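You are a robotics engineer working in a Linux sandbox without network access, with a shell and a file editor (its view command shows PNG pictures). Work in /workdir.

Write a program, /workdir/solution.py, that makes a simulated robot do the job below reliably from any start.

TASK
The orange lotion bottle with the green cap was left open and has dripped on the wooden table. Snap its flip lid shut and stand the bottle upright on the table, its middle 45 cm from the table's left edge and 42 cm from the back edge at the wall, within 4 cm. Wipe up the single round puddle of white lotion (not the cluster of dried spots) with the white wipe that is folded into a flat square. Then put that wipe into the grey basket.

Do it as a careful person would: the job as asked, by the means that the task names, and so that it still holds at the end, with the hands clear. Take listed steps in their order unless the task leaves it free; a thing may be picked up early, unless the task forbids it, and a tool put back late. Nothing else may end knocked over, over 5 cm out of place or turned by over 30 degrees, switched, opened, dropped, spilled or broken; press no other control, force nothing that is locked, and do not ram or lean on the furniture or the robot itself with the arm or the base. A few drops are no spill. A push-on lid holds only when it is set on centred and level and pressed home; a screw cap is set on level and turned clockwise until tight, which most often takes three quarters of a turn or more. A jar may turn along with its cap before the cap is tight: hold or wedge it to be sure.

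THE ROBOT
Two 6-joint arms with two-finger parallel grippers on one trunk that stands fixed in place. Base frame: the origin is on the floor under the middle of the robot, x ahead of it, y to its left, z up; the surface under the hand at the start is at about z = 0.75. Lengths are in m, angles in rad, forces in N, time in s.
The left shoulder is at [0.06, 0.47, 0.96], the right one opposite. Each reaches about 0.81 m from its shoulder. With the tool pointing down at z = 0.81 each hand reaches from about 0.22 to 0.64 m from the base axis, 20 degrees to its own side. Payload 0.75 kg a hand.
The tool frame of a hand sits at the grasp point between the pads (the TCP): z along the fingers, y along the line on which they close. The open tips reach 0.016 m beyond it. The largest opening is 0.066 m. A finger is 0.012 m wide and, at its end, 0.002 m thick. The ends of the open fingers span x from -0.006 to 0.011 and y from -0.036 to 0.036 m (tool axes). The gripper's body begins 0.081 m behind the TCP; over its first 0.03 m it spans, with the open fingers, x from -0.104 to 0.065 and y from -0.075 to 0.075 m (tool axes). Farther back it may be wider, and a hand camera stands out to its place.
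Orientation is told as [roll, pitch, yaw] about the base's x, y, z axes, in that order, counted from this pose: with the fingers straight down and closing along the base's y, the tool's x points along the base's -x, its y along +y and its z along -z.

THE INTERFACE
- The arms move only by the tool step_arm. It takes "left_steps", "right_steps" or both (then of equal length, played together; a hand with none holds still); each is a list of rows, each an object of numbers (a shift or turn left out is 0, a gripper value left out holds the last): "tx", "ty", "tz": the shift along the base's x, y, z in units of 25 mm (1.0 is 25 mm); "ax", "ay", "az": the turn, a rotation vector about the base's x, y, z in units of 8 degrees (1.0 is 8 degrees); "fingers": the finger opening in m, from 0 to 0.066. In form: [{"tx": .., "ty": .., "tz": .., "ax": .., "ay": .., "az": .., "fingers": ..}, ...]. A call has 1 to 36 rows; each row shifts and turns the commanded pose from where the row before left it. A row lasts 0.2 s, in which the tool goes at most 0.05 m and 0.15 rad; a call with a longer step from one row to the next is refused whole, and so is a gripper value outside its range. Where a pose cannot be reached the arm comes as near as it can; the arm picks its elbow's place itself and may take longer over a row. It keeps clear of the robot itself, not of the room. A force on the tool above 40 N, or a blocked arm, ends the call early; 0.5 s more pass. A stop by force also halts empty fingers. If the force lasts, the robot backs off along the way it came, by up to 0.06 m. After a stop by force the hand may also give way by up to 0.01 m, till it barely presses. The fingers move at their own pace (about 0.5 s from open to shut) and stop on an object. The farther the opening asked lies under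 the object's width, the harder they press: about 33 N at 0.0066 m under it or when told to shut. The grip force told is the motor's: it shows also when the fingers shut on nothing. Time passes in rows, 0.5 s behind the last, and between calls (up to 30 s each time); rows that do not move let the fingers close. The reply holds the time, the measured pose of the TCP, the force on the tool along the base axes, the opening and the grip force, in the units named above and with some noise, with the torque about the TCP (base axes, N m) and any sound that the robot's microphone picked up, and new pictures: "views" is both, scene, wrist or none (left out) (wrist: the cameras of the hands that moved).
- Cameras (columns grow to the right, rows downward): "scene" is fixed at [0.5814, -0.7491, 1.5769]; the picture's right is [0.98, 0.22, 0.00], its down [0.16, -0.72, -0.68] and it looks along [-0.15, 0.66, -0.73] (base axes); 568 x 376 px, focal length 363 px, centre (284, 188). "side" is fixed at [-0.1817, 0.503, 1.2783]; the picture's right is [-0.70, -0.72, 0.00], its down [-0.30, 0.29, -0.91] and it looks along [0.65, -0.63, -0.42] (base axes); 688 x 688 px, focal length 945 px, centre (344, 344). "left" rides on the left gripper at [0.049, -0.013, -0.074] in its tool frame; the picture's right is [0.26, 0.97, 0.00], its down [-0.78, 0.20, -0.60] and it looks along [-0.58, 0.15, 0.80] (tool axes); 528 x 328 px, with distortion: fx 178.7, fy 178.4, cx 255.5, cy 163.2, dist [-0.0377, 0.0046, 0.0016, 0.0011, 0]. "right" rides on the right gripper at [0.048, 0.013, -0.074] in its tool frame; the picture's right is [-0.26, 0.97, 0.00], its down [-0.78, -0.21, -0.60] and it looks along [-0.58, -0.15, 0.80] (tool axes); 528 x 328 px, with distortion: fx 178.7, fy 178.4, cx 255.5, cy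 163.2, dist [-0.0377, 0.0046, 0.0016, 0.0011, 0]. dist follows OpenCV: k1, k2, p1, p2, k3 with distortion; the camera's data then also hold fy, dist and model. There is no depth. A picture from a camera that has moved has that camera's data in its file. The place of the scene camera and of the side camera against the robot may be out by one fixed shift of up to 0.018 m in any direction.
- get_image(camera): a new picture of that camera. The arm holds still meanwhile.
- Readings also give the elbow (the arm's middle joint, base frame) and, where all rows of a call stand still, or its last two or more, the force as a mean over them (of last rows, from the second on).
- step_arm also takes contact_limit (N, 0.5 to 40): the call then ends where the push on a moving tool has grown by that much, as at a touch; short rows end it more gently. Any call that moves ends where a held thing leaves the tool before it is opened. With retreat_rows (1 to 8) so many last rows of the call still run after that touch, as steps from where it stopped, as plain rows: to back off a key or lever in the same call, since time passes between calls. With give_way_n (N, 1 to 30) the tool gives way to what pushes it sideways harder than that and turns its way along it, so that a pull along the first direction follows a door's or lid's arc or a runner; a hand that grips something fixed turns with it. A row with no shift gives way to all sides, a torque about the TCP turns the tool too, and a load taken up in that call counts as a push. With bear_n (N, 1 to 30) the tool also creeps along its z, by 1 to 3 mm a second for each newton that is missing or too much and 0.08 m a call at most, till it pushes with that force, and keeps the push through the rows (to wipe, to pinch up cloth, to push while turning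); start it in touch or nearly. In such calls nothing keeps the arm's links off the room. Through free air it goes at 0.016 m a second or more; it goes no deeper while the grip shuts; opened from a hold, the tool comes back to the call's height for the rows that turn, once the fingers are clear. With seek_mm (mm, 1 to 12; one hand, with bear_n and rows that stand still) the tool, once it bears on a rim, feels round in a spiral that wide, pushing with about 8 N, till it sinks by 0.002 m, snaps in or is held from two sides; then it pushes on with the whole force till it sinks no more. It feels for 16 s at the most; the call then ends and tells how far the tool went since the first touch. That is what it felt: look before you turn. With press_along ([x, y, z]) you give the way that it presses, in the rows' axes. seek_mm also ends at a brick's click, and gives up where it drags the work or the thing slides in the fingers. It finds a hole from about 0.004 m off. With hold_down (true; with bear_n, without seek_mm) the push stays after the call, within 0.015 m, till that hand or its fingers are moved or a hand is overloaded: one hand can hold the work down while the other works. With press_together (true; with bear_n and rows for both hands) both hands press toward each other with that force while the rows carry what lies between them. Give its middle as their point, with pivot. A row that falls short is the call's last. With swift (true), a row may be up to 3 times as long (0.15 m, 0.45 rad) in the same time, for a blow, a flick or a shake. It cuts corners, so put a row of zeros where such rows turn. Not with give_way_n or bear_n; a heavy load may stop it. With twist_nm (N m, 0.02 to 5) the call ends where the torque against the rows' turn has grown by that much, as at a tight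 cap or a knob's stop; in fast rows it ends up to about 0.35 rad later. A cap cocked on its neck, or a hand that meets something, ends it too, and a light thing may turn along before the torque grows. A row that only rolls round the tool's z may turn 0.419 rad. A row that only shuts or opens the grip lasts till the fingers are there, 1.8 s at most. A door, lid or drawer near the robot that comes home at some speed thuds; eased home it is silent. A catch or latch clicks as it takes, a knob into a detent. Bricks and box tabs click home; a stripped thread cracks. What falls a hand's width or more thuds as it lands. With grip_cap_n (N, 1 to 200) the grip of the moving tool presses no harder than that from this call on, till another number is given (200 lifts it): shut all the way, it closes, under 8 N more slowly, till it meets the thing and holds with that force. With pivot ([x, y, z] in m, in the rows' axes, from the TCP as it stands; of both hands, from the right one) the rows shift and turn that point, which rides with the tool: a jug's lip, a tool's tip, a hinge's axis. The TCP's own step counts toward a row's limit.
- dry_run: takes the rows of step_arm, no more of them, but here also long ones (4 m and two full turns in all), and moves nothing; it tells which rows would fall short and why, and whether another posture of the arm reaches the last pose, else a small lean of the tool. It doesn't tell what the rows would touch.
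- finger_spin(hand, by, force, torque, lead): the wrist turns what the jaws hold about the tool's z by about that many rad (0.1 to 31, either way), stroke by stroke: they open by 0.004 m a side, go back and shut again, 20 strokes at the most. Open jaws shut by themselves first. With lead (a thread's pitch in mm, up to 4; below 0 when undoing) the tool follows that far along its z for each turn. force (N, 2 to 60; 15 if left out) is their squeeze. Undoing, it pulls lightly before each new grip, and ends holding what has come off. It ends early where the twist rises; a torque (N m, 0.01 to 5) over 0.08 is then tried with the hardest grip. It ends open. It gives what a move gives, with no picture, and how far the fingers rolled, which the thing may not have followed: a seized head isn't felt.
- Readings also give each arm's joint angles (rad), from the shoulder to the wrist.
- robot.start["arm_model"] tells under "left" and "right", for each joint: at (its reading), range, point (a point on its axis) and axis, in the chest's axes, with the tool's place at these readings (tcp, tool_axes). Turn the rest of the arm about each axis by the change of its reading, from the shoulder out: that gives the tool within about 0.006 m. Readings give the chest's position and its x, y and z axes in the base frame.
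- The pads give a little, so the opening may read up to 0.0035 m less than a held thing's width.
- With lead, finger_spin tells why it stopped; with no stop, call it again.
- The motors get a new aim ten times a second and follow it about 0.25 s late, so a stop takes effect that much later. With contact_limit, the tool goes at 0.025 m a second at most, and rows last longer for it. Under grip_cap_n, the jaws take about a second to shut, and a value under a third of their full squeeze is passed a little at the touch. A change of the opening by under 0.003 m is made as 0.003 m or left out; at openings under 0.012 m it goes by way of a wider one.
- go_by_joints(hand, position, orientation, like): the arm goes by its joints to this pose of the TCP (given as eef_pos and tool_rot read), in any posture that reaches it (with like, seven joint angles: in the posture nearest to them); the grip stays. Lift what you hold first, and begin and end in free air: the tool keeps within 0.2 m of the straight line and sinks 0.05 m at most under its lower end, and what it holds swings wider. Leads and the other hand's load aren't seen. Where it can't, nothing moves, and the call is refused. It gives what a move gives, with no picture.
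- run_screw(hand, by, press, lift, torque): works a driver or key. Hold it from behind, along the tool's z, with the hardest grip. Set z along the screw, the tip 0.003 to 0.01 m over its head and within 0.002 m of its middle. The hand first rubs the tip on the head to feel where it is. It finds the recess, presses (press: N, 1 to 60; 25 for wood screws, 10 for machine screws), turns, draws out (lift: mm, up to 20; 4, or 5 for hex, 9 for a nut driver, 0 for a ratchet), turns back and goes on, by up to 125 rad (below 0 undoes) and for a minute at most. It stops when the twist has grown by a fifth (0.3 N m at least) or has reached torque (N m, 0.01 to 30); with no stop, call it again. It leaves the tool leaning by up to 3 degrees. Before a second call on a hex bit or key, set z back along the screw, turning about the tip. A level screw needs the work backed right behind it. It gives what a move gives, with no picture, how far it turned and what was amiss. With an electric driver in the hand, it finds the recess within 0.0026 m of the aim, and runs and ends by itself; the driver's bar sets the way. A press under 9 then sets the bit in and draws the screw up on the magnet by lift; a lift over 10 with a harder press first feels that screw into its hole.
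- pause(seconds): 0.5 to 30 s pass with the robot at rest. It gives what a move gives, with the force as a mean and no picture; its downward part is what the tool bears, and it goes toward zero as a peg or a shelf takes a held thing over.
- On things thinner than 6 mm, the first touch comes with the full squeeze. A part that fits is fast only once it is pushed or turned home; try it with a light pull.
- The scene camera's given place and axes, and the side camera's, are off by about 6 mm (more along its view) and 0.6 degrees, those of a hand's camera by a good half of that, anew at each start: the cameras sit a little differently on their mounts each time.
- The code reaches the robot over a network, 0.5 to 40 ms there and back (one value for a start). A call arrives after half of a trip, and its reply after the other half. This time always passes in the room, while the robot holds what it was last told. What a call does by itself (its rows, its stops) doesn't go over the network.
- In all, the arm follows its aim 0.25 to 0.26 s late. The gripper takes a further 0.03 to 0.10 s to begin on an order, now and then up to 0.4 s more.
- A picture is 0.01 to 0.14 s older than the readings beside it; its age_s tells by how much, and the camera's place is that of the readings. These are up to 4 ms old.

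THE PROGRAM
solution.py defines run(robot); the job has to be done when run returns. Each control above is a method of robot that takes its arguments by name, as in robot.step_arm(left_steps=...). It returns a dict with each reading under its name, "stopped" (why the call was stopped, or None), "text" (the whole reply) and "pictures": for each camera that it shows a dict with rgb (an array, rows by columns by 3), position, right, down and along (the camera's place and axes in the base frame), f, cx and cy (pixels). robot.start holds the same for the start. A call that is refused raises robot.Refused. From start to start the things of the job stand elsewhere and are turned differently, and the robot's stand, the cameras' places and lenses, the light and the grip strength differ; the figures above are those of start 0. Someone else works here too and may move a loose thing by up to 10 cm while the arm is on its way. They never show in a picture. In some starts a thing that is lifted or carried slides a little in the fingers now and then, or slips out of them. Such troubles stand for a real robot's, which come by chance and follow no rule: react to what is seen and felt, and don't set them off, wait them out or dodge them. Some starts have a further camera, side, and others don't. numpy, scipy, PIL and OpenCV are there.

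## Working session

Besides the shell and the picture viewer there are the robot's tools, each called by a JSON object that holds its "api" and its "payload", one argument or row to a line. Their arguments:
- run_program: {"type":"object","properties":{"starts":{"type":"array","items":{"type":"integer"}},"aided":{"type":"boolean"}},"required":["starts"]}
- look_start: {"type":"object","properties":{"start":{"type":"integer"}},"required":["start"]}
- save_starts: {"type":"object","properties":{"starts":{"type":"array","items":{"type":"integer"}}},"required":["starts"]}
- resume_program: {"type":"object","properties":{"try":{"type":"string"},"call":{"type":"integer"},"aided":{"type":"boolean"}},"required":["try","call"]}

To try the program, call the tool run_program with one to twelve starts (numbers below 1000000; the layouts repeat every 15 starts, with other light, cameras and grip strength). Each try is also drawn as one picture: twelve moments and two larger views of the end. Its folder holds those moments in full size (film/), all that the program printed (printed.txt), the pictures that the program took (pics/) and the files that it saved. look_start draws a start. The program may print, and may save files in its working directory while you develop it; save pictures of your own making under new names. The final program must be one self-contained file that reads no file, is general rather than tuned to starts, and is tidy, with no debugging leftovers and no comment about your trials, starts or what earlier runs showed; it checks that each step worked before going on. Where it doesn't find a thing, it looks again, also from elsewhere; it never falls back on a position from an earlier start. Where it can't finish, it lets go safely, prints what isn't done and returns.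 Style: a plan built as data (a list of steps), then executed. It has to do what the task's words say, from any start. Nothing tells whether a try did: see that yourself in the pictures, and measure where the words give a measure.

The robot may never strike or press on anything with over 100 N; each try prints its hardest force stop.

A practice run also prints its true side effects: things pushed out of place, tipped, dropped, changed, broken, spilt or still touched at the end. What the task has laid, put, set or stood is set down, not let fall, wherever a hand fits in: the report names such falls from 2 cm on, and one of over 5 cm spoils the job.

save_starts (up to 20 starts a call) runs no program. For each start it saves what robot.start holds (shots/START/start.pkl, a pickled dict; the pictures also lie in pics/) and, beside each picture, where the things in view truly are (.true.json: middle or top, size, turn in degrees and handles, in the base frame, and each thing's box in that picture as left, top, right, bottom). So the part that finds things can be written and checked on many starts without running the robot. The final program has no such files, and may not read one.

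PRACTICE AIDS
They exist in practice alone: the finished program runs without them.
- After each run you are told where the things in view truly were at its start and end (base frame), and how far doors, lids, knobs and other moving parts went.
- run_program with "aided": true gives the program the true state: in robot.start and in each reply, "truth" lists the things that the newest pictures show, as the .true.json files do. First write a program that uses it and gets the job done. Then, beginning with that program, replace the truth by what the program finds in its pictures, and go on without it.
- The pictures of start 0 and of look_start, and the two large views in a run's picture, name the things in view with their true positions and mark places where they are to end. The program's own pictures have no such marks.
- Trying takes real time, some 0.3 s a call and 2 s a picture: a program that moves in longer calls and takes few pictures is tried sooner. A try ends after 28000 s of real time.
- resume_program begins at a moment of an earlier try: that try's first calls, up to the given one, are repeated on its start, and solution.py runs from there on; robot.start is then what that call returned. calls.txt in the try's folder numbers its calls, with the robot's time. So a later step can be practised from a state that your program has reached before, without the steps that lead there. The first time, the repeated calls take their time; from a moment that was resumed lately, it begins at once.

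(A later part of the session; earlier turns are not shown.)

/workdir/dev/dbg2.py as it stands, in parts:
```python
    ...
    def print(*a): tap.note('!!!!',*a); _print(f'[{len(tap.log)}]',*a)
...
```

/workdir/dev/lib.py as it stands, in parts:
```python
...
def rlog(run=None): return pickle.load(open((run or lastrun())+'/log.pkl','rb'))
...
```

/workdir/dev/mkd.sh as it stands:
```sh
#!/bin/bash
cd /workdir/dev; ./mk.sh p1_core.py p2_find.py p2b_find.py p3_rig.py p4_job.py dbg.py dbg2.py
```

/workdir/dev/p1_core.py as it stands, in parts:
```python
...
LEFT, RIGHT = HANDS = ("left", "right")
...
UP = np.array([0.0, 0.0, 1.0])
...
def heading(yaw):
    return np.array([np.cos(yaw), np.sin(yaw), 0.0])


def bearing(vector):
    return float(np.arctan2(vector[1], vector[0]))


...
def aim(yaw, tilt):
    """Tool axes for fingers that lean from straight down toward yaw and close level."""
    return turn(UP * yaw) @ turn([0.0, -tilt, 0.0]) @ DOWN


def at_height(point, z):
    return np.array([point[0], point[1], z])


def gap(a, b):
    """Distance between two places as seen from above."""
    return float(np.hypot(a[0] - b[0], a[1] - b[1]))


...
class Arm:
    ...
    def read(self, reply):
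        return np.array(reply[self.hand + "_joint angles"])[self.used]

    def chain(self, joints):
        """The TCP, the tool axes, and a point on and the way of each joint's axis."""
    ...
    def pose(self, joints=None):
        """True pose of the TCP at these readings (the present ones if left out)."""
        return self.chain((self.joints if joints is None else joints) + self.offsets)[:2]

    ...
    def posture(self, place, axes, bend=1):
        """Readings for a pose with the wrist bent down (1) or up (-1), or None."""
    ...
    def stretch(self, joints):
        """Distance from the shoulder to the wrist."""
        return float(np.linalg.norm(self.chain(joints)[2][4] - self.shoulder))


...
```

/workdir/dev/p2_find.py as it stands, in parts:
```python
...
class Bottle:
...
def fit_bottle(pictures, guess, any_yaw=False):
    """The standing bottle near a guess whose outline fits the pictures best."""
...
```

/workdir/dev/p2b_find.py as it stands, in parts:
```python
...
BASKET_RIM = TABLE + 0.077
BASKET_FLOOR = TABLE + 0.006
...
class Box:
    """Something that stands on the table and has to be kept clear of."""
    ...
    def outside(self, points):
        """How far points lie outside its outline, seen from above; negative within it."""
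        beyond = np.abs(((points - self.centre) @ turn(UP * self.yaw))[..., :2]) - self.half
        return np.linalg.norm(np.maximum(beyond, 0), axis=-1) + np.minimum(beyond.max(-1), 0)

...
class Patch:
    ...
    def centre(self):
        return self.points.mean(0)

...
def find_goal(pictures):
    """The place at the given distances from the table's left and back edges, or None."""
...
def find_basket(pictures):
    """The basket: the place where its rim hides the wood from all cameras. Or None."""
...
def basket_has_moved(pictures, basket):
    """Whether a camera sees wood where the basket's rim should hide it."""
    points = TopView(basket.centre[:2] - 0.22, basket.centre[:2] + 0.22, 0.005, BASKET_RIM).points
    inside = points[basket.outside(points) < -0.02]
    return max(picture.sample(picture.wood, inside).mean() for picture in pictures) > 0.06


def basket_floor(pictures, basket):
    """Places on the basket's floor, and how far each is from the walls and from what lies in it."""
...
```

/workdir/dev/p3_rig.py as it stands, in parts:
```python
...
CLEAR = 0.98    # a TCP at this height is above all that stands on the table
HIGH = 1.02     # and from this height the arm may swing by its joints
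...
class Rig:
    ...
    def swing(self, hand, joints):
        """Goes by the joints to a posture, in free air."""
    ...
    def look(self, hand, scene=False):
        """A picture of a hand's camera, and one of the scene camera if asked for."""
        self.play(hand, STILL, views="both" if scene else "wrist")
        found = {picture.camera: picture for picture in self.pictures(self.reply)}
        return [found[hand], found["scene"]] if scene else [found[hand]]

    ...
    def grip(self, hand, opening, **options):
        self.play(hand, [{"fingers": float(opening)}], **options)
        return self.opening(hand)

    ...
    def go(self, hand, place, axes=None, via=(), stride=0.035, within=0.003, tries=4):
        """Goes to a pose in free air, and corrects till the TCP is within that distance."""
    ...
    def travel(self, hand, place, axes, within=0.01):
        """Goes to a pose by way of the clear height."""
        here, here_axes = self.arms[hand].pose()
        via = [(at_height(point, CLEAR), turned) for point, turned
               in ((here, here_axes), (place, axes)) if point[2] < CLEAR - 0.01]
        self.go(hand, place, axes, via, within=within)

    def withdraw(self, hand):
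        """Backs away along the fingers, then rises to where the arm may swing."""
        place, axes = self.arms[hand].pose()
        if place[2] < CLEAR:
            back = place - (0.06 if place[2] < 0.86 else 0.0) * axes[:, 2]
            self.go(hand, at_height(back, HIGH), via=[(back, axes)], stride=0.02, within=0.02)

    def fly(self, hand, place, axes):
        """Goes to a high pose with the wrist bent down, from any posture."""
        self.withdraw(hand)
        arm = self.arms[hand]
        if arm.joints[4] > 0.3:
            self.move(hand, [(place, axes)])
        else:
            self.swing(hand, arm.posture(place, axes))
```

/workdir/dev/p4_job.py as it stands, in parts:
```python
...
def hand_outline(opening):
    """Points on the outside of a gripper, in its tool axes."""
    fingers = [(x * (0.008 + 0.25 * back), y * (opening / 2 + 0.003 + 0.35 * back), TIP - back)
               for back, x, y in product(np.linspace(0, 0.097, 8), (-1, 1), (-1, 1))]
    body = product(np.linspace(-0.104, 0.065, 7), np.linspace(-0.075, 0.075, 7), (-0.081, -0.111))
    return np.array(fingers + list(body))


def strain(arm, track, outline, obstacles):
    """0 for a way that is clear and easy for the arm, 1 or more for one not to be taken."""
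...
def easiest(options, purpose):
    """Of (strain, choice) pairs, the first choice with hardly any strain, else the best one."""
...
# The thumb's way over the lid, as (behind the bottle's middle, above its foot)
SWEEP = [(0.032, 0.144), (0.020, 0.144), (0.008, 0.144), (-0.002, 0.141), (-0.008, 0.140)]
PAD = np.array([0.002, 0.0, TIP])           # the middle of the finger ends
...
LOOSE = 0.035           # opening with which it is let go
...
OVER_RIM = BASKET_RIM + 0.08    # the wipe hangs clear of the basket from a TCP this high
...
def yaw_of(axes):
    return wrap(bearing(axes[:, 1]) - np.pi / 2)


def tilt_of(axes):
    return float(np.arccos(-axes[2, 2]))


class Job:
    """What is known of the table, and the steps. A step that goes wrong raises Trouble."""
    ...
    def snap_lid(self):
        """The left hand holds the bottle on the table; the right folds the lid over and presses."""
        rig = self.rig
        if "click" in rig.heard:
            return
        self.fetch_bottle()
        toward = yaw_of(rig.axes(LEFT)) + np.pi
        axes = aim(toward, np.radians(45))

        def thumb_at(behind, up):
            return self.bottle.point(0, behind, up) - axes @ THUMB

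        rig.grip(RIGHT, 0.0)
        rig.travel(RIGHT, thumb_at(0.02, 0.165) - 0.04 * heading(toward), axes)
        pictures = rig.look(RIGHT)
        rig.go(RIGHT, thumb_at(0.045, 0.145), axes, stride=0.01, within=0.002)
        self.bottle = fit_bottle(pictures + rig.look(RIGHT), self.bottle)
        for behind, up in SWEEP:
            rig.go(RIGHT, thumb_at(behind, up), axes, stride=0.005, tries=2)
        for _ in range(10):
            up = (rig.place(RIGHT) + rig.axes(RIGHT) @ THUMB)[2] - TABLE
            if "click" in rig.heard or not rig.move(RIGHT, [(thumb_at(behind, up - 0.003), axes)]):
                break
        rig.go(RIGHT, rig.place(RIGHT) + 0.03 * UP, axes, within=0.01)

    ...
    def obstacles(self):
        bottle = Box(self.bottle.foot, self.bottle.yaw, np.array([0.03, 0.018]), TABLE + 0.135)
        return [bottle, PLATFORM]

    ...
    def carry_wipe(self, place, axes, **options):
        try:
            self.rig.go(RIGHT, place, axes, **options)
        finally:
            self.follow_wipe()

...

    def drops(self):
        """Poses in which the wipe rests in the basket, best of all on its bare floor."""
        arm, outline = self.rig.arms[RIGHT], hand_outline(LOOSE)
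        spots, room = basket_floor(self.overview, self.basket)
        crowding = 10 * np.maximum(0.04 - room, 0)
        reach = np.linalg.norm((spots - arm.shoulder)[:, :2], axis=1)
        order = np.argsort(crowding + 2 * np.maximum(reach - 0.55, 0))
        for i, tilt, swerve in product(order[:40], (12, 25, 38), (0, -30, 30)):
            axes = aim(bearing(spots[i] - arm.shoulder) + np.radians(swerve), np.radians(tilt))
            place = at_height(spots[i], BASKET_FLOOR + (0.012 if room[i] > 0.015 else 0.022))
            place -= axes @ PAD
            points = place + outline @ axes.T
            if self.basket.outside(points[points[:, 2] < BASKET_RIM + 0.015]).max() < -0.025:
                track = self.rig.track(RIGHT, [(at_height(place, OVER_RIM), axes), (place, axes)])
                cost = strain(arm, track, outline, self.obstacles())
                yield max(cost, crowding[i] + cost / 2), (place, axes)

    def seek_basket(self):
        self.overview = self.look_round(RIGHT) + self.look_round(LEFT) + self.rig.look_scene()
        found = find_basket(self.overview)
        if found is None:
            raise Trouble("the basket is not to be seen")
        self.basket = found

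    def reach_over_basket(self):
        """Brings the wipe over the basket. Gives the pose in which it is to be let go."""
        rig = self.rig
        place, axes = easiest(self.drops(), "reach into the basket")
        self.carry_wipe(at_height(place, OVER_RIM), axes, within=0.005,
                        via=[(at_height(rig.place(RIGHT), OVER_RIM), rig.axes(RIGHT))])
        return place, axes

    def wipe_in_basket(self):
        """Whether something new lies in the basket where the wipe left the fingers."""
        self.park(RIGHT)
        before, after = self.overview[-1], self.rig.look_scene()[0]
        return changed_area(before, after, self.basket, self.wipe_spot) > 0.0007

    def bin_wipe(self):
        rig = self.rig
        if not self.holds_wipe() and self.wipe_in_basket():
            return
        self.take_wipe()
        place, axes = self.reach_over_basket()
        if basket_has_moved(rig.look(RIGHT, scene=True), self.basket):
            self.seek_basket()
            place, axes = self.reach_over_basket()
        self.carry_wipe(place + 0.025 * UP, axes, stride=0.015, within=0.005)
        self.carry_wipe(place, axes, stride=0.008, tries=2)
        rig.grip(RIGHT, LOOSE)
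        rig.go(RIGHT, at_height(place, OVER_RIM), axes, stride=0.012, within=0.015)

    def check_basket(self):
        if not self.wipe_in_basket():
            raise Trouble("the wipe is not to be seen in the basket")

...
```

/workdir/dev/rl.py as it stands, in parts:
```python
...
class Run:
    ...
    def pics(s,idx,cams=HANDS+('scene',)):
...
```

```bash
cd /workdir/dev; cat > ed.py <<'EOF'
class E:
    def __init__(s,f): s.f=f; s.s=open(f).read()
    def sub(s,a,b,new):
        i=s.s.index(a); j=s.s.index(b,i); s.s=s.s[:i]+new+s.s[j:]
    def rep(s,a,b):
        assert s.s.count(a)>=1,a; s.s=s.s.replace(a,b)
    def save(s): open(s.f,'w').write(s.s)
EOF
python - <<'EOF'
from ed import E
e=E('p3_rig.py')
e.sub("    def withdraw(self","    def fly(",'''    def withdraw(self, hand):
        """Backs away along the fingers, then rises to where the arm may swing."""
        arm = self.arms[hand]
        place, axes = arm.pose()
        if place[2] >= CLEAR:
            return
        back = place - (0.06 if place[2] < 0.86 else 0.0) * axes[:, 2]
        via = [(back, axes), (at_height(back, max(back[2], 0.91)), axes)]
        for pull in (0.0, 0.04, 0.08, 0.12):
            top = at_height(back, HIGH) - pull * heading(bearing(back - arm.shoulder))
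            track = self.track(hand, via + [(top, axes)])
            if track and arm.stretch(track[-1]) < 0.55:
                break
        self.go(hand, top, axes, via, stride=0.02, within=0.02)

''')
e.save()
e=E('p4_job.py')
e.rep('''        rig.travel(RIGHT, thumb_at(0.02, 0.165) - 0.04 * heading(toward), axes)
        pictures = rig.look(RIGHT)
        rig.go(RIGHT, thumb_at(0.045, 0.145), axes, stride=0.01, within=0.002)
        self.bottle = fit_bottle(pictures + rig.look(RIGHT), self.bottle)
        for behind, up in SWEEP:
            rig.go(RIGHT, thumb_at(behind, up), axes, stride=0.005, tries=2)
''','''        rig.travel(RIGHT, thumb_at(0.02, 0.17) - 0.045 * heading(toward), axes)
        pictures = rig.look(RIGHT)
        aside = thumb_at(0.055, 0.16) - 0.03 * heading(toward), axes
        rig.go(RIGHT, thumb_at(0.05, 0.143), axes, via=[aside], stride=0.01)
        self.bottle = fit_bottle(pictures + rig.look(RIGHT), self.bottle)
        for behind, up in SWEEP:
            rig.go(RIGHT, thumb_at(behind, up), axes, stride=0.005, tries=2)
''')
e.rep("SWEEP = [(0.032, 0.144), (0.020, 0.144), (0.008, 0.144), (-0.002, 0.141), (-0.008, 0.140)]","SWEEP = [(0.034, 0.142), (0.020, 0.143), (0.008, 0.144), (-0.002, 0.141), (-0.008, 0.140)]")
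e.sub("    def drops(self","    def seek_basket",'''    def drops(self):
        """Poses over and in the basket to lay the wipe down, best of all on the bare floor."""
        arm, outline = self.rig.arms[RIGHT], hand_outline(LOOSE)
        spots, room = basket_floor(self.overview, self.basket)
        crowding = 10 * np.maximum(0.04 - room, 0)
        for i, tilt, swerve in product(np.argsort(crowding), (10, 19, 35), (0, -30, 30)):
            yaw = bearing(spots[i] - arm.shoulder) + np.radians(swerve)
            axes = aim(yaw, np.radians(tilt))
            place = at_height(spots[i], BASKET_FLOOR + (0.012 if room[i] > 0.015 else 0.022))
            place -= axes @ PAD
            points = place + outline @ axes.T
            if self.basket.outside(points[points[:, 2] < BASKET_RIM + 0.012]).max() < -0.02:
                poses = [(at_height(place, OVER_RIM), aim(yaw, np.radians(35))), (place, axes)]
                cost = strain(arm, self.rig.track(RIGHT, poses), outline, self.obstacles())
                yield max(cost, crowding[i] + cost / 2), poses

''')
e.sub("    def reach_over_basket","    def wipe_in_basket",'''    def reach_over_basket(self):
        """Brings the wipe over the basket. Gives that pose and the one for letting go."""
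        rig = self.rig
        over, inside = easiest(self.drops(), "reach into the basket")
        raised = at_height(rig.place(RIGHT), max(rig.place(RIGHT)[2], OVER_RIM)), rig.axes(RIGHT)
        self.carry_wipe(*over, via=[raised], within=0.005)
        return over, inside

''')
e.sub("        place, axes = self.reach_over_basket()","    def check_basket",'''        over, (place, axes) = self.reach_over_basket()
        if basket_has_moved(rig.look(RIGHT, scene=True), self.basket):
            self.seek_basket()
            over, (place, axes) = self.reach_over_basket()
        self.carry_wipe(place + 0.025 * UP, axes, stride=0.015, within=0.005)
        self.carry_wipe(place, axes, stride=0.008, tries=2)
        rig.grip(RIGHT, LOOSE)
        rig.go(RIGHT, *over, via=[(place + 0.025 * UP, axes)], stride=0.012, within=0.015)

''')
e.save()
EOF
./mkd.sh; cat > k4.py <<'EOF'
from rl import *
import time,re
for f in('p3_rig.py','p4_job.py'): exec(open(f).read())
class Fake:
    def __init__(s,R): s.start=R.L[0]
_bf=basket_floor
for name in sys.argv[1:]:
    R=Run(name); O=R.pics(range(next(i for i,r in enumerate(R.L) if r.get('kw',{}).get('camera')=='scene')+1)); B=find_basket(O); J=Job(Fake(R)); J.rig.arms=R.arms; J.overview=O
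    g=find_goal(O); J.bottle=Bottle(g,-1.0,0); a=R.arms['right']; a.joints=a.posture(np.array([0.28,g[1]-0.08,0.89]),aim(0.17,0.14))
    spots0,room=_bf(O,B); print(name,B.centre[:2].round(2),round(np.degrees(B.yaw)),end=' ')
    for d in (0,0.04):
        sh=d*heading(bearing(B.centre-a.shoulder)); J.basket=Box(B.centre+sh,B.yaw,B.half,B.top); spots=spots0+sh; basket_floor=lambda *x:(spots,room)
        t=time.time(); seen=[]
        def gen():
            for o in J.drops(): seen.append(o[0]); yield o
        try:
            over,(place,axes)=easiest(gen(),'x'); k=np.argmin(np.linalg.norm((spots-place-axes@PAD)[:,:2],axis=1)); tr=J.rig.track(RIGHT,[over,(place,axes)])
            out=(place.round(3),'tilt',round(np.degrees(tilt_of(axes))),'yaw',round(np.degrees(yaw_of(axes))),'room',room[k].round(3),'cost',round(min(seen),2),'str',round(max(map(a.stretch,tr)),3),len(seen),round(time.time()-t,1))
        except Trouble: out=('NONE',round(min(seen),2))
        print(*(out if d==0 else ('| +4cm',)+out[7:9]+out[:0] if len(out)>2 else ('| +4cm',)+out),end=' ')
    print()
EOF
python k4.py 014_start{28,29,30,31,33,34,35,36,37,40} 013_start{17,23,24,26,27}
```

```text
built
014_start28 [ 0.69 -0.12] 3 [ 0.607 -0.162  0.794] tilt 19 yaw 29 room 0.015 cost 0.75 str 0.563 518 4.6 | +4cm NONE inf 
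014_start29 [ 0.68 -0.22] 144 [ 0.558 -0.203  0.784] tilt 19 yaw 58 room 0.042 cost 0.15 str 0.52 532 5.3 | +4cm cost 0.58 
014_start30 [ 0.56 -0.28] 174 [ 0.596 -0.231  0.782] tilt 35 yaw 54 room 0.04 cost 0.14 str 0.52 542 4.9 | +4cm cost 0.22 
014_start31 [ 0.57 -0.29] 78 [ 0.529 -0.195  0.784] tilt 10 yaw 0 room 0.043 cost 0.05 str 0.514 1 0.0 | +4cm cost 0.1 
014_start33 [ 0.55 -0.25] 105 [ 0.623 -0.328  0.782] tilt 35 yaw -16 room 0.045 cost 0.0 str 0.498 6 0.1 | +4cm cost 0.04 
014_start34 [ 0.65 -0.19] 33 [ 0.525 -0.211  0.794] tilt 10 yaw 59 room 0.0 cost 0.45 str 0.517 529 4.8 | +4cm cost 0.5 
014_start35 [ 0.73 -0.34] 6 [ 0.622 -0.4    0.794] tilt 19 yaw 7 room 0.0 cost 0.4 str 0.5 541 5.7 | +4cm cost 0.62 
014_start36 [ 0.66 -0.25] 171 [ 0.539 -0.29   0.794] tilt 10 yaw -9 room 0.0 cost 0.4 str 0.484 534 5.5 | +4cm cost 0.43 
014_start37 [ 0.67 -0.21] 129 [ 0.567 -0.172  0.794] tilt 19 yaw 30 room 0.0 cost 0.51 str 0.525 536 5.8 | +4cm cost 0.79 
014_start40 [ 0.51 -0.28] 96 [ 0.564 -0.325  0.784] tilt 10 yaw 16 room 0.04 cost 0.0 str 0.49 1 0.0 | +4cm cost 0.0 
013_start17 [ 0.61 -0.2 ] 9 [ 0.598 -0.164  0.782] tilt 35 yaw 30 room 0.018 cost 0.28 str 0.519 534 4.8 | +4cm cost 0.4 
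013_start23 [ 0.63 -0.25] 168 [ 0.504 -0.295  0.784] tilt 10 yaw -9 room 0.043 cost 0.0 str 0.45 1 0.0 | +4cm cost 0.0 
013_start24 [ 0.56 -0.19] 75 [ 0.519 -0.133  0.784] tilt 19 yaw 66 room 0.035 cost 0.08 str 0.515 23 0.2 | +4cm cost 0.35 
013_start26 [ 0.54 -0.18] 78 [ 0.499 -0.123  0.784] tilt 19 yaw 69 room 0.032 cost 0.15 str 0.519 518 4.2 | +4cm cost 0.26 
013_start27 [ 0.64 -0.22] 12 [ 0.534 -0.285  0.784] tilt 10 yaw 21 room 0.041 cost 0.0 str 0.475 1 0.0 | +4cm cost 0.05 
```

```bash
cd /workdir/dev; cat > k5.py <<'EOF'
from rl import *
for f in('p3_rig.py','p4_job.py'): exec(open(f).read())
class Fake:
    def __init__(s,R): s.start=R.L[0]
R=Run('014_start28'); O=R.pics(range(next(i for i,r in enumerate(R.L) if r.get('kw',{}).get('camera')=='scene')+1)); B=find_basket(O); J=Job(Fake(R)); J.rig.arms=R.arms; J.overview=O; J.basket=B
g=find_goal(O); J.bottle=Bottle(g,-1.0,0); a=R.arms['right']; a.joints=a.posture(np.array([0.28,g[1]-0.08,0.89]),aim(0.17,0.14))
spots,room=basket_floor(O,B); print(spots.min(0),spots.max(0),len(spots),a.shoulder)
out=sorted(J.drops(),key=lambda o:gap(o[1][1][0],a.shoulder))
for c,(over,(p,ax)) in out[:14]:
    tr=J.rig.track(RIGHT,[over,(p,ax)]); print(round(c,2),p.round(3),round(np.degrees(tilt_of(ax))),round(np.degrees(yaw_of(ax))),tr and (round(max(map(a.stretch,tr)),3),np.degrees(tr[-1]).round(0)))
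p,ax=a.pose(); print('tool length',np.linalg.norm(a.chain(a.joints+a.offsets)[2][4]-p))
r=R.__class__('014_start29'); b=r.arms['right']; print('stretch at limit',b.stretch(b.read(r.L[125])),'hover',b.stretch(b.read(r.L[116])))
EOF
python k5.py
```

```text
[ 0.57  -0.2    0.764] [ 0.81  -0.04   0.764] 91 [ 0.0601 -0.47    0.9601]
0.83 [ 0.589 -0.18   0.784] 10 29 (0.568, array([29., 57., 52., -1., 62.,  1.]))
0.9 [ 0.589 -0.18   0.784] 10 -1 (0.573, array([31., 58., 49., -6., 65., 35.]))
0.97 [ 0.589 -0.16   0.784] 10 30 (0.578, array([31., 59., 46., -1., 65.,  1.]))
1.05 [ 0.589 -0.16   0.784] 10 0 (0.583, array([32., 61., 43., -6., 68., 35.]))
0.76 [ 0.607 -0.18   0.784] 19 -2 (0.563, array([ 32.,  56.,  55., -13.,  55.,  41.]))
1.09 [ 0.609 -0.18   0.784] 10 28 (0.586, array([28., 62., 41., -1., 68.,  1.]))
1.16 [ 0.609 -0.18   0.784] 10 -2 (0.591, array([30., 64., 37., -6., 71., 34.]))
1.16 [ 0.61  -0.181  0.784] 10 58 (0.591, array([ 26.,  64.,  37.,   5.,  71., -32.]))
0.79 [ 0.587 -0.14   0.784] 19 2 (0.565, array([ 36.,  57.,  53., -13.,  55.,  40.]))
1.12 [ 0.589 -0.14   0.784] 10 32 (0.589, array([32., 63., 39., -1., 69.,  1.]))
1.2 [ 0.589 -0.14   0.784] 10 2 (0.594, array([34., 65., 34., -6., 73., 34.]))
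0.75 [ 0.607 -0.162  0.794] 19 29 (0.563, array([30., 55., 55., -1., 52.,  1.]))
0.9 [ 0.607 -0.16   0.794] 19 -1 (0.573, array([ 33.,  58.,  49., -13.,  58.,  40.]))
0.9 [ 0.608 -0.163  0.794] 19 59 (0.573, array([ 26.,  58.,  49.,  11.,  58., -38.]))
tool length 0.19981450952338198
stretch at limit 0.6055435009204003 hover 0.5580737671475781
```

```bash
cd /workdir/dev; python - <<'EOF'
from ed import E
e=E('p4_job.py')
e.sub("        for i, tilt, swerve in product(np.argsort(crowding)","    def seek_basket",'''        leans = [(10, 0.0), (19, 0.0), (35, 0.0), (28, 0.018)]  # the last reaches over a far rim
        for i, (tilt, lift), swerve in product(np.argsort(crowding), leans, (0, -30, 30)):
            yaw = bearing(spots[i] - arm.shoulder) + np.radians(swerve)
            axes, height = aim(yaw, np.radians(tilt)), (0.012 if room[i] > 0.015 else 0.022) + lift
            place = at_height(spots[i], BASKET_FLOOR + height) - axes @ PAD
            points = place + outline @ axes.T
            if self.basket.outside(points[points[:, 2] < BASKET_RIM + 0.012]).max() < -0.02:
                poses = [(at_height(place, OVER_RIM), aim(yaw, np.radians(35))), (place, axes)]
                cost = strain(arm, self.rig.track(RIGHT, poses), outline, self.obstacles())
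                yield max(cost, crowding[i] + cost / 2, 0.9 + cost / 10 if lift else 0), poses

''')
e.save()
EOF
./mkd.sh; python k4.py 014_start{28,37}; cat > d1.py <<'EOF'
from lib import *
import sys
for d in sorted(glob.glob('/workdir/runs/01[2-9]*')) if len(sys.argv)<2 else sorted(glob.glob(f'/workdir/runs/{sys.argv[1]}*')):
    L=rlog(d); first={}; moved={}
    slide=[]
    for i,r in enumerate(L):
        for t in r.get('truth') or []:
            c=np.array(t.get('centre',t.get('top')),float); n=t['name']; first.setdefault(n,c)
            if np.linalg.norm(c-first[n])>0.004 and not n.startswith(('hand lotion','folded')): moved.setdefault(n,(i,(c-first[n]).round(3).tolist()))
    txt=' '.join(r.get('text','') for r in L)
    print(d[-11:],moved,[w for w in('slid','slip','left the','thud') if w in txt])
EOF
python d1.py
```

```text
built
014_start28 [ 0.69 -0.12] 3 [ 0.607 -0.162  0.794] tilt 19 yaw 29 room 0.015 cost 0.75 str 0.563 733 6.1 | +4cm cost 0.99 
014_start37 [ 0.67 -0.21] 129 [ 0.567 -0.172  0.794] tilt 19 yaw 30 room 0.0 cost 0.51 str 0.525 762 7.2 | +4cm cost 0.79 
/012_start0 {} []
/012_start1 {} []
012_start10 {} []
/012_start4 {} []
/012_start5 {} []
/012_start7 {} []
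013_start17 {} []
013_start21 {} []
013_start23 {} []
013_start24 {} []
013_start26 {} []
013_start27 {} []
014_start28 {} []
014_start29 {} []
014_start30 {} []
014_start31 {} []
014_start33 {} []
014_start34 {} []
014_start35 {} []
014_start36 {} []
014_start37 {} []
014_start40 {} []
```

{"api": "run_program", "payload": {
  "starts": [43,52,59,1006,2019,77777,123456,654320]
}}

```text
start 43: the program ran to its end; ended at 236 s after 129 calls; force stops 0; side effects: none; picture: runs/015_start43/film.png
truly, at the start (base frame, m): hand lotion flip lid middle [0.388, 0.203, 0.891], turned to 100.0 degrees (shut 0.0, open 150.0); hand lotion bottle middle [0.368, 0.2, 0.809], turned -82.0 degrees; wooden table top [0.498, -0.08, 0.75], turned -90.0 degrees; folded wet wipe middle [0.339, 0.012, 0.752], its own corners [[0.306, 0.05, 0.75], [0.305, 0.05, 0.75], [0.306, 0.049, 0.751], [0.307, 0.05, 0.751]], 27% lying open; plastic basket middle [0.687, -0.125, 0.788], turned 93.0 degrees; hand lotion cap middle [0.368, 0.2, 0.868], turned -82.0 degrees; night lotion flip lid middle [0.755, 0.299, 0.893], turned to -0.0 degrees (shut 0.0, open 150.0); night lotion cap middle [0.755, 0.3, 0.88], turned -86.0 degrees; elbow rub flip lid middle [0.751, 0.221, 0.893], turned to -0.0 degrees (shut 0.0, open 150.0); elbow rub cap middle [0.751, 0.221, 0.88], turned -94.0 degrees; night lotion bottle middle [0.755, 0.3, 0.815], turned -86.0 degrees
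truly, at the end (base frame, m): hand lotion flip lid middle [0.576, 0.099, 0.88], turned to -0.0 degrees (shut 0.0, open 150.0); hand lotion bottle middle [0.576, 0.099, 0.809], turned -57.0 degrees; wooden table top [0.498, -0.08, 0.75], turned -90.0 degrees; folded wet wipe middle [0.603, -0.168, 0.756], its own corners [[0.6, -0.157, 0.753], [0.588, -0.158, 0.753], [0.596, -0.148, 0.753], [0.597, -0.143, 0.755]], 11% lying open; plastic basket middle [0.687, -0.125, 0.788], turned 93.0 degrees; dish cloth middle [0.493, -0.542, 0.751], its own corners [[0.398, -0.443, 0.751], [0.393, -0.631, 0.751], [0.581, -0.638, 0.751], [0.587, -0.45, 0.751]], 100% lying open; spray bottle trigger middle [0.627, -0.596, 0.975], turned to -0.0 degrees (shut 0.0, open 20.0)
truly, parts that move: hand lotion flip lid turns from 0 (shut) to 150 (open) degrees: 100 at the start, -0 to 100 on the way, -0 at the end; night lotion flip lid turns from 0 (shut) to 150 (open) degrees: -0 at the start, -0 to -0 on the way, -0 at the end; elbow rub flip lid turns from 0 (shut) to 150 (open) degrees: -0 at the start, -0 to -0 on the way, -0 at the end; spray bottle trigger turns from 0 (shut) to 20 (open) degrees: -0 at the start, -0 to -0 on the way, -0 at the end; foot talc flip lid turns from 0 (shut) to 150 (open) degrees: -0 at the start, -0 to -0 on the way, -0 at the end; aloe gel flip lid turns from 0 (shut) to 150 (open) degrees: -0 at the start, -0 to -0 on the way, -0 at the end
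[130] All steps are done.

start 52: the program ran to its end; ended at 236 s after 132 calls; force stops 0; side effects: none; picture: runs/015_start52/film.png
truly, at the start (base frame, m): hand lotion flip lid middle [0.307, 0.187, 0.891], turned to 100.0 degrees (shut 0.0, open 150.0); hand lotion bottle middle [0.325, 0.178, 0.809], turned 65.0 degrees; wooden table top [0.498, -0.08, 0.75], turned -90.0 degrees; folded wet wipe middle [0.339, 0.012, 0.752], its own corners [[0.306, 0.05, 0.75], [0.305, 0.05, 0.75], [0.306, 0.049, 0.751], [0.307, 0.05, 0.751]], 27% lying open; plastic basket middle [0.679, -0.207, 0.788], turned -142.0 degrees; hand lotion cap middle [0.325, 0.178, 0.868], turned 65.0 degrees; fresh wet wipe middle [0.621, -0.209, 0.76], its own corners [[0.59, -0.139, 0.76], [0.56, -0.161, 0.76], [0.652, -0.28, 0.76], [0.681, -0.257, 0.76]], 67% lying open; pack of wet wipes middle [0.62, -0.21, 0.759]; elbow rub flip lid middle [0.751, 0.221, 0.893], turned to -0.0 degrees (shut 0.0, open 150.0); elbow rub cap middle [0.751, 0.221, 0.88], turned -94.0 degrees; crumpled wet wipe middle [0.685, -0.103, 0.762], its own corners [[0.675, -0.028, 0.779], [0.635, -0.099, 0.753], [0.664, -0.164, 0.772], [0.734, -0.097, 0.753]], 53% lying open; night lotion flip lid middle [0.755, 0.299, 0.893], turned to -0.0 degrees (shut 0.0, open 150.0); night lotion cap middle [0.755, 0.3, 0.88], turned -86.0 degrees
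truly, at the end (base frame, m): hand lotion flip lid middle [0.574, 0.099, 0.88], turned to -0.0 degrees (shut 0.0, open 150.0); hand lotion bottle middle [0.573, 0.099, 0.809], turned 124.0 degrees; wooden table top [0.498, -0.08, 0.75], turned -90.0 degrees; folded wet wipe middle [0.579, -0.163, 0.764], its own corners [[0.572, -0.158, 0.759], [0.566, -0.154, 0.76], [0.562, -0.143, 0.758], [0.566, -0.143, 0.759]], 11% lying open; plastic basket middle [0.679, -0.207, 0.788], turned -142.0 degrees; dish cloth middle [0.493, -0.542, 0.751], its own corners [[0.398, -0.443, 0.751], [0.393, -0.631, 0.751], [0.581, -0.638, 0.751], [0.587, -0.45, 0.751]], 100% lying open; spray bottle trigger middle [0.627, -0.596, 0.975], turned to -0.0 degrees (shut 0.0, open 20.0)
truly, parts that move: hand lotion flip lid turns from 0 (shut) to 150 (open) degrees: 100 at the start, -0 to 100 on the way, -0 at the end; elbow rub flip lid turns from 0 (shut) to 150 (open) degrees: -0 at the start, -0 to -0 on the way, -0 at the end; night lotion flip lid turns from 0 (shut) to 150 (open) degrees: -0 at the start, -0 to -0 on the way, -0 at the end; spray bottle trigger turns from 0 (shut) to 20 (open) degrees: -0 at the start, -0 to -0 on the way, -0 at the end; foot talc flip lid turns from 0 (shut) to 150 (open) degrees: -0 at the start, -0 to -0 on the way, -0 at the end; aloe gel flip lid turns from 0 (shut) to 150 (open) degrees: -0 at the start, -0 to -0 on the way, -0 at the end
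[133] All steps are done.

start 59: the program ran to its end; ended at 230 s after 140 calls; force stops 1, the hardest at 40 N; side effects: none; picture: runs/015_start59/film.png
truly, at the start (base frame, m): hand lotion flip lid middle [0.386, 0.166, 0.891], turned to 100.0 degrees (shut 0.0, open 150.0); hand lotion bottle middle [0.37, 0.154, 0.809], turned -54.0 degrees; wooden table top [0.498, -0.08, 0.75], turned -90.0 degrees; folded wet wipe middle [0.339, 0.012, 0.752], its own corners [[0.306, 0.05, 0.75], [0.305, 0.05, 0.75], [0.306, 0.049, 0.751], [0.307, 0.05, 0.751]], 27% lying open; plastic basket middle [0.68, -0.225, 0.788], turned 53.0 degrees; hand lotion cap middle [0.37, 0.154, 0.868], turned -54.0 degrees
truly, at the end (base frame, m): hand lotion flip lid middle [0.58, 0.097, 0.88], turned to -0.0 degrees (shut 0.0, open 150.0); hand lotion bottle middle [0.58, 0.098, 0.809], turned -55.0 degrees; wooden table top [0.498, -0.08, 0.75], turned -90.0 degrees; folded wet wipe middle [0.555, -0.208, 0.757], its own corners [[0.544, -0.228, 0.753], [0.539, -0.209, 0.755], [0.542, -0.205, 0.753], [0.535, -0.186, 0.763]], 11% lying open; plastic basket middle [0.68, -0.225, 0.788], turned 53.0 degrees; dish cloth middle [0.493, -0.542, 0.751], its own corners [[0.398, -0.443, 0.751], [0.393, -0.631, 0.751], [0.581, -0.638, 0.751], [0.587, -0.45, 0.751]], 100% lying open; spray bottle trigger middle [0.627, -0.596, 0.975], turned to -0.0 degrees (shut 0.0, open 20.0)
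truly, parts that move: hand lotion flip lid turns from 0 (shut) to 150 (open) degrees: 100 at the start, -0 to 100 on the way, -0 at the end; spray bottle trigger turns from 0 (shut) to 20 (open) degrees: -0 at the start, -0 to -0 on the way, -0 at the end; elbow rub flip lid turns from 0 (shut) to 150 (open) degrees: -0 at the start, -0 to -0 on the way, -0 at the end; night lotion flip lid turns from 0 (shut) to 150 (open) degrees: -0 at the start, -0 to -0 on the way, -0 at the end; foot talc flip lid turns from 0 (shut) to 150 (open) degrees: -0 at the start, -0 to -0 on the way, -0 at the end; aloe gel flip lid turns from 0 (shut) to 150 (open) degrees: -0 at the start, -0 to -0 on the way, -0 at the end
[141] All steps are done.

start 1006: the program ran to its end; ended at 224 s after 130 calls; force stops 0; side effects: none; picture: runs/015_start1006/film.png
truly, at the start (base frame, m): hand lotion flip lid middle [0.367, 0.093, 0.891], turned to 100.0 degrees (shut 0.0, open 150.0); hand lotion bottle middle [0.38, 0.108, 0.809], turned 138.0 degrees; wooden table top [0.498, -0.13, 0.75], turned -90.0 degrees; folded wet wipe middle [0.339, -0.038, 0.752], its own corners [[0.306, 0.0, 0.75], [0.305, 0.0, 0.75], [0.306, -0.001, 0.751], [0.307, 0.0, 0.751]], 27% lying open; plastic basket middle [0.569, -0.287, 0.788], turned -13.0 degrees; hand lotion cap middle [0.38, 0.108, 0.868], turned 138.0 degrees; crumpled wet wipe middle [0.486, -0.349, 0.762], its own corners [[0.434, -0.405, 0.779], [0.515, -0.39, 0.753], [0.546, -0.326, 0.772], [0.449, -0.315, 0.753]], 54% lying open; pack of wet wipes middle [0.609, -0.33, 0.759]; fresh wet wipe middle [0.608, -0.33, 0.76], its own corners [[0.573, -0.399, 0.76], [0.61, -0.407, 0.76], [0.643, -0.261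, 0.76], [0.606, -0.253, 0.76]], 66% lying open; elbow rub flip lid middle [0.751, 0.171, 0.893], turned to -0.0 degrees (shut 0.0, open 150.0)
truly, at the end (base frame, m): hand lotion flip lid middle [0.573, 0.05, 0.88], turned to -0.0 degrees (shut 0.0, open 150.0); hand lotion bottle middle [0.573, 0.05, 0.809], turned 125.0 degrees; wooden table top [0.498, -0.13, 0.75], turned -90.0 degrees; folded wet wipe middle [0.523, -0.196, 0.757], its own corners [[0.498, -0.192, 0.753], [0.51, -0.18, 0.753], [0.522, -0.173, 0.753], [0.527, -0.168, 0.753]], 11% lying open; plastic basket middle [0.569, -0.287, 0.788], turned -13.0 degrees; crumpled wet wipe middle [0.486, -0.349, 0.762], its own corners [[0.434, -0.405, 0.779], [0.515, -0.39, 0.753], [0.546, -0.326, 0.772], [0.449, -0.315, 0.753]], 54% lying open; dish cloth middle [0.493, -0.592, 0.751], its own corners [[0.398, -0.493, 0.751], [0.393, -0.681, 0.751], [0.581, -0.688, 0.751], [0.587, -0.5, 0.751]], 100% lying open; pack of wet wipes middle [0.609, -0.33, 0.759]; fresh wet wipe middle [0.608, -0.33, 0.76], its own corners [[0.573, -0.399, 0.76], [0.61, -0.407, 0.76], [0.643, -0.261, 0.76], [0.606, -0.253, 0.76]], 66% lying open
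truly, parts that move: hand lotion flip lid turns from 0 (shut) to 150 (open) degrees: 100 at the start, -0 to 100 on the way, -0 at the end; elbow rub flip lid turns from 0 (shut) to 150 (open) degrees: -0 at the start, -0 to -0 on the way, -0 at the end; foot talc flip lid turns from 0 (shut) to 150 (open) degrees: -0 at the start, -0 to -0 on the way, -0 at the end; night lotion flip lid turns from 0 (shut) to 150 (open) degrees: -0 at the start, -0 to -0 on the way, -0 at the end; aloe gel flip lid turns from 0 (shut) to 150 (open) degrees: -0 at the start, -0 to -0 on the way, -0 at the end
[131] All steps are done.

start 2019: the program ran to its end; ended at 233 s after 133 calls; force stops 0; side effects: none; picture: runs/015_start2019/film.png
truly, at the start (base frame, m): hand lotion flip lid middle [0.425, 0.15, 0.891], turned to 100.0 degrees (shut 0.0, open 150.0); hand lotion bottle middle [0.414, 0.133, 0.809], turned -34.0 degrees; wooden table top [0.498, -0.13, 0.75], turned -90.0 degrees; folded wet wipe middle [0.339, -0.038, 0.752], its own corners [[0.306, 0.0, 0.75], [0.305, 0.0, 0.75], [0.306, -0.001, 0.751], [0.307, 0.0, 0.751]], 27% lying open; plastic basket middle [0.565, -0.202, 0.788], turned -17.0 degrees; hand lotion cap middle [0.414, 0.133, 0.868], turned -34.0 degrees; crumpled wet wipe middle [0.478, -0.258, 0.762], its own corners [[0.422, -0.31, 0.779], [0.503, -0.301, 0.753], [0.539, -0.239, 0.771], [0.444, -0.221, 0.753]], 53% lying open; pack of wet wipes middle [0.602, -0.248, 0.759]; fresh wet wipe middle [0.601, -0.248, 0.76], its own corners [[0.561, -0.314, 0.76], [0.597, -0.325, 0.76], [0.64, -0.181, 0.76], [0.605, -0.171, 0.76]], 67% lying open; elbow rub flip lid middle [0.751, 0.171, 0.893], turned to -0.0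 degrees (shut 0.0, open 150.0); elbow rub cap middle [0.751, 0.171, 0.88], turned -94.0 degrees; night lotion flip lid middle [0.755, 0.249, 0.893], turned to -0.0 degrees (shut 0.0, open 150.0)
truly, at the end (base frame, m): hand lotion flip lid middle [0.57, 0.056, 0.88], turned to -0.0 degrees (shut 0.0, open 150.0); hand lotion bottle middle [0.57, 0.057, 0.809], turned -58.0 degrees; wooden table top [0.498, -0.13, 0.75], turned -90.0 degrees; folded wet wipe middle [0.521, -0.141, 0.757], its own corners [[0.509, -0.155, 0.753], [0.501, -0.14, 0.754], [0.494, -0.134, 0.753], [0.496, -0.125, 0.753]], 12% lying open; plastic basket middle [0.565, -0.202, 0.788], turned -17.0 degrees; crumpled wet wipe middle [0.478, -0.258, 0.762], its own corners [[0.422, -0.31, 0.779], [0.503, -0.301, 0.753], [0.539, -0.239, 0.771], [0.444, -0.221, 0.753]], 53% lying open; dish cloth middle [0.493, -0.592, 0.751], its own corners [[0.398, -0.493, 0.751], [0.393, -0.681, 0.751], [0.581, -0.688, 0.751], [0.587, -0.5, 0.751]], 100% lying open; fresh wet wipe middle [0.601, -0.248, 0.76], its own corners [[0.561, -0.314, 0.76], [0.597, -0.325, 0.76], [0.64, -0.181, 0.76], [0.605, -0.171, 0.76]], 67% lying open; pack of wet wipes middle [0.602, -0.248, 0.759]
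truly, parts that move: hand lotion flip lid turns from 0 (shut) to 150 (open) degrees: 100 at the start, -0 to 100.1 on the way, -0 at the end; elbow rub flip lid turns from 0 (shut) to 150 (open) degrees: -0 at the start, -0 to -0 on the way, -0 at the end; night lotion flip lid turns from 0 (shut) to 150 (open) degrees: -0 at the start, -0 to -0 on the way, -0 at the end; foot talc flip lid turns from 0 (shut) to 150 (open) degrees: -0 at the start, -0 to -0 on the way, -0 at the end
[134] All steps are done.

start 77777: the program ran to its end; ended at 235 s after 135 calls; force stops 0; side effects: none; picture: runs/015_start77777/film.png
truly, at the start (base frame, m): hand lotion flip lid middle [0.47, 0.085, 0.891], turned to 100.0 degrees (shut 0.0, open 150.0); hand lotion bottle middle [0.45, 0.085, 0.809], turned -90.0 degrees; wooden table top [0.498, -0.13, 0.75], turned -90.0 degrees; folded wet wipe middle [0.339, -0.038, 0.752], its own corners [[0.306, 0.0, 0.75], [0.305, 0.0, 0.75], [0.306, -0.001, 0.751], [0.307, 0.0, 0.751]], 27% lying open; plastic basket middle [0.602, -0.202, 0.788], turned -82.0 degrees; hand lotion cap middle [0.45, 0.085, 0.868], turned -90.0 degrees; crumpled wet wipe middle [0.514, -0.147, 0.762], its own corners [[0.443, -0.118, 0.779], [0.486, -0.188, 0.753], [0.558, -0.195, 0.771], [0.533, -0.1, 0.753]], 54% lying open; elbow rub flip lid middle [0.751, 0.171, 0.893], turned to -0.0 degrees (shut 0.0, open 150.0); elbow rub cap middle [0.751, 0.171, 0.88], turned -94.0 degrees; night lotion flip lid middle [0.755, 0.249, 0.893], turned to -0.0 degrees (shut 0.0, open 150.0); night lotion cap middle [0.755, 0.25, 0.88], turned -86.0 degrees; elbow rub bottle middle [0.751, 0.171, 0.815], turned -94.0 degrees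; fresh wet wipe middle [0.576, -0.254, 0.76], its own corners [[0.499, -0.246, 0.76], [0.504, -0.283, 0.76], [0.653, -0.261, 0.76], [0.647, -0.224, 0.76]], 66% lying open; pack of wet wipes middle [0.576, -0.255, 0.759]; night lotion bottle middle [0.755, 0.25, 0.815], turned -86.0 degrees
truly, at the end (base frame, m): hand lotion flip lid middle [0.574, 0.052, 0.88], turned to -0.0 degrees (shut 0.0, open 150.0); hand lotion bottle middle [0.575, 0.052, 0.809], turned -59.0 degrees; wooden table top [0.498, -0.13, 0.75], turned -90.0 degrees; folded wet wipe middle [0.608, -0.158, 0.757], its own corners [[0.597, -0.156, 0.753], [0.593, -0.148, 0.753], [0.587, -0.146, 0.759], [0.603, -0.129, 0.763]], 11% lying open; plastic basket middle [0.602, -0.202, 0.788], turned -82.0 degrees; fresh wet wipe middle [0.576, -0.254, 0.76], its own corners [[0.499, -0.246, 0.76], [0.504, -0.283, 0.76], [0.653, -0.261, 0.76], [0.647, -0.224, 0.76]], 66% lying open; pack of wet wipes middle [0.576, -0.255, 0.759]; crumpled wet wipe middle [0.515, -0.147, 0.762], its own corners [[0.443, -0.117, 0.778], [0.486, -0.188, 0.753], [0.567, -0.195, 0.773], [0.533, -0.1, 0.753]], 55% lying open; dish cloth middle [0.493, -0.592, 0.751], its own corners [[0.398, -0.493, 0.751], [0.393, -0.681, 0.751], [0.581, -0.688, 0.751], [0.587, -0.5, 0.751]], 100% lying open
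truly, parts that move: hand lotion flip lid turns from 0 (shut) to 150 (open) degrees: 100 at the start, -0 to 100.1 on the way, -0 at the end; elbow rub flip lid turns from 0 (shut) to 150 (open) degrees: -0 at the start, -0 to -0 on the way, -0 at the end; night lotion flip lid turns from 0 (shut) to 150 (open) degrees: -0 at the start, -0 to -0 on the way, -0 at the end; foot talc flip lid turns from 0 (shut) to 150 (open) degrees: -0 at the start, -0 to -0 on the way, -0 at the end; aloe gel flip lid turns from 0 (shut) to 150 (open) degrees: -0 at the start, -0 to -0 on the way, -0 at the end
[136] All steps are done.

start 123456: the program ran to its end; ended at 239 s after 138 calls; force stops 0; side effects: none; picture: runs/015_start123456/film.png
truly, at the start (base frame, m): hand lotion flip lid middle [0.37, 0.099, 0.891], turned to 100.0 degrees (shut 0.0, open 150.0); hand lotion bottle middle [0.371, 0.079, 0.809], turned 1.0 degrees; wooden table top [0.497, -0.13, 0.75], turned -90.0 degrees; folded wet wipe middle [0.339, -0.038, 0.752], its own corners [[0.306, 0.0, 0.75], [0.305, 0.0, 0.75], [0.306, -0.001, 0.751], [0.307, -0.001, 0.751]], 27% lying open; plastic basket middle [0.66, -0.251, 0.788], turned -98.0 degrees; hand lotion cap middle [0.371, 0.079, 0.868], turned 1.0 degrees
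truly, at the end (base frame, m): hand lotion flip lid middle [0.575, 0.049, 0.88], turned to -0.0 degrees (shut 0.0, open 150.0); hand lotion bottle middle [0.576, 0.049, 0.809], turned -63.0 degrees; wooden table top [0.497, -0.13, 0.75], turned -90.0 degrees; folded wet wipe middle [0.538, -0.29, 0.762], its own corners [[0.519, -0.286, 0.757], [0.538, -0.279, 0.76], [0.535, -0.276, 0.759], [0.545, -0.265, 0.772]], 11% lying open; plastic basket middle [0.66, -0.251, 0.788], turned -98.0 degrees; dish cloth middle [0.493, -0.592, 0.751], its own corners [[0.398, -0.493, 0.751], [0.393, -0.681, 0.751], [0.581, -0.688, 0.751], [0.587, -0.5, 0.751]], 100% lying open; fresh wet wipe middle [0.62, -0.294, 0.76], its own corners [[0.548, -0.266, 0.76], [0.544, -0.302, 0.76], [0.692, -0.322, 0.76], [0.697, -0.285, 0.76]], 66% lying open; pack of wet wipes middle [0.621, -0.295, 0.759]
truly, parts that move: hand lotion flip lid turns from 0 (shut) to 150 (open) degrees: 100 at the start, -0 to 100 on the way, -0 at the end; foot talc flip lid turns from 0 (shut) to 150 (open) degrees: -0 at the start, -0 to -0 on the way, -0 at the end; night lotion flip lid turns from 0 (shut) to 150 (open) degrees: -0 at the start, -0 to -0 on the way, -0 at the end; elbow rub flip lid turns from 0 (shut) to 150 (open) degrees: -0 at the start, -0 to -0 on the way, -0 at the end; aloe gel flip lid turns from 0 (shut) to 150 (open) degrees: -0 at the start, -0 to -0 on the way, -0 at the end; spray bottle trigger turns from 0 (shut) to 20 (open) degrees: -0 at the start, -0 to -0 on the way, -0 at the end
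[139] All steps are done.

start 654320: the program ran to its end; ended at 228 s after 128 calls; force stops 0; side effects: none; picture: runs/015_start654320/film.png
truly, at the start (base frame, m): hand lotion flip lid middle [0.363, 0.097, 0.891], turned to 100.0 degrees (shut 0.0, open 150.0); hand lotion bottle middle [0.355, 0.079, 0.809], turned -25.0 degrees; wooden table top [0.498, -0.18, 0.75], turned -90.0 degrees; folded wet wipe middle [0.339, -0.088, 0.752], its own corners [[0.306, -0.05, 0.75], [0.305, -0.05, 0.75], [0.306, -0.051, 0.751], [0.307, -0.05, 0.751]], 27% lying open; plastic basket middle [0.724, -0.344, 0.788], turned -85.0 degrees; hand lotion cap middle [0.355, 0.079, 0.868], turned -25.0 degrees; elbow rub flip lid middle [0.751, 0.121, 0.893], turned to -0.0 degrees (shut 0.0, open 150.0); elbow rub cap middle [0.751, 0.121, 0.88], turned -94.0 degrees; crumpled wet wipe middle [0.639, -0.284, 0.762], its own corners [[0.57, -0.253, 0.779], [0.61, -0.326, 0.753], [0.68, -0.334, 0.771], [0.66, -0.239, 0.753]], 54% lying open; night lotion flip lid middle [0.755, 0.199, 0.893], turned to -0.0 degrees (shut 0.0, open 150.0); night lotion cap middle [0.755, 0.2, 0.88], turned -86.0 degrees
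truly, at the end (base frame, m): hand lotion flip lid middle [0.577, 0.012, 0.88], turned to -0.0 degrees (shut 0.0, open 150.0); hand lotion bottle middle [0.577, 0.012, 0.809], turned -22.0 degrees; wooden table top [0.498, -0.18, 0.75], turned -90.0 degrees; folded wet wipe middle [0.619, -0.408, 0.762], its own corners [[0.605, -0.401, 0.758], [0.603, -0.396, 0.759], [0.603, -0.392, 0.759], [0.618, -0.378, 0.766]], 11% lying open; plastic basket middle [0.724, -0.344, 0.788], turned -85.0 degrees
truly, parts that move: hand lotion flip lid turns from 0 (shut) to 150 (open) degrees: 100 at the start, -0 to 100 on the way, -0 at the end; elbow rub flip lid turns from 0 (shut) to 150 (open) degrees: -0 at the start, -0 to -0 on the way, -0 at the end; night lotion flip lid turns from 0 (shut) to 150 (open) degrees: -0 at the start, -0 to -0 on the way, -0 at the end; foot talc flip lid turns from 0 (shut) to 150 (open) degrees: -0 at the start, -0 to -0 on the way, -0 at the end; aloe gel flip lid turns from 0 (shut) to 150 (open) degrees: -0 at the start, -0 to -0 on the way, -0 at the end; spray bottle trigger turns from 0 (shut) to 20 (open) degrees: -0 at the start, -0 to -0 on the way, -0 at the end; foot balm flip lid turns from 0 (shut) to 150 (open) degrees: -0 at the start, -0 to -0 on the way, -0 at the end
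[129] All steps are done.
```

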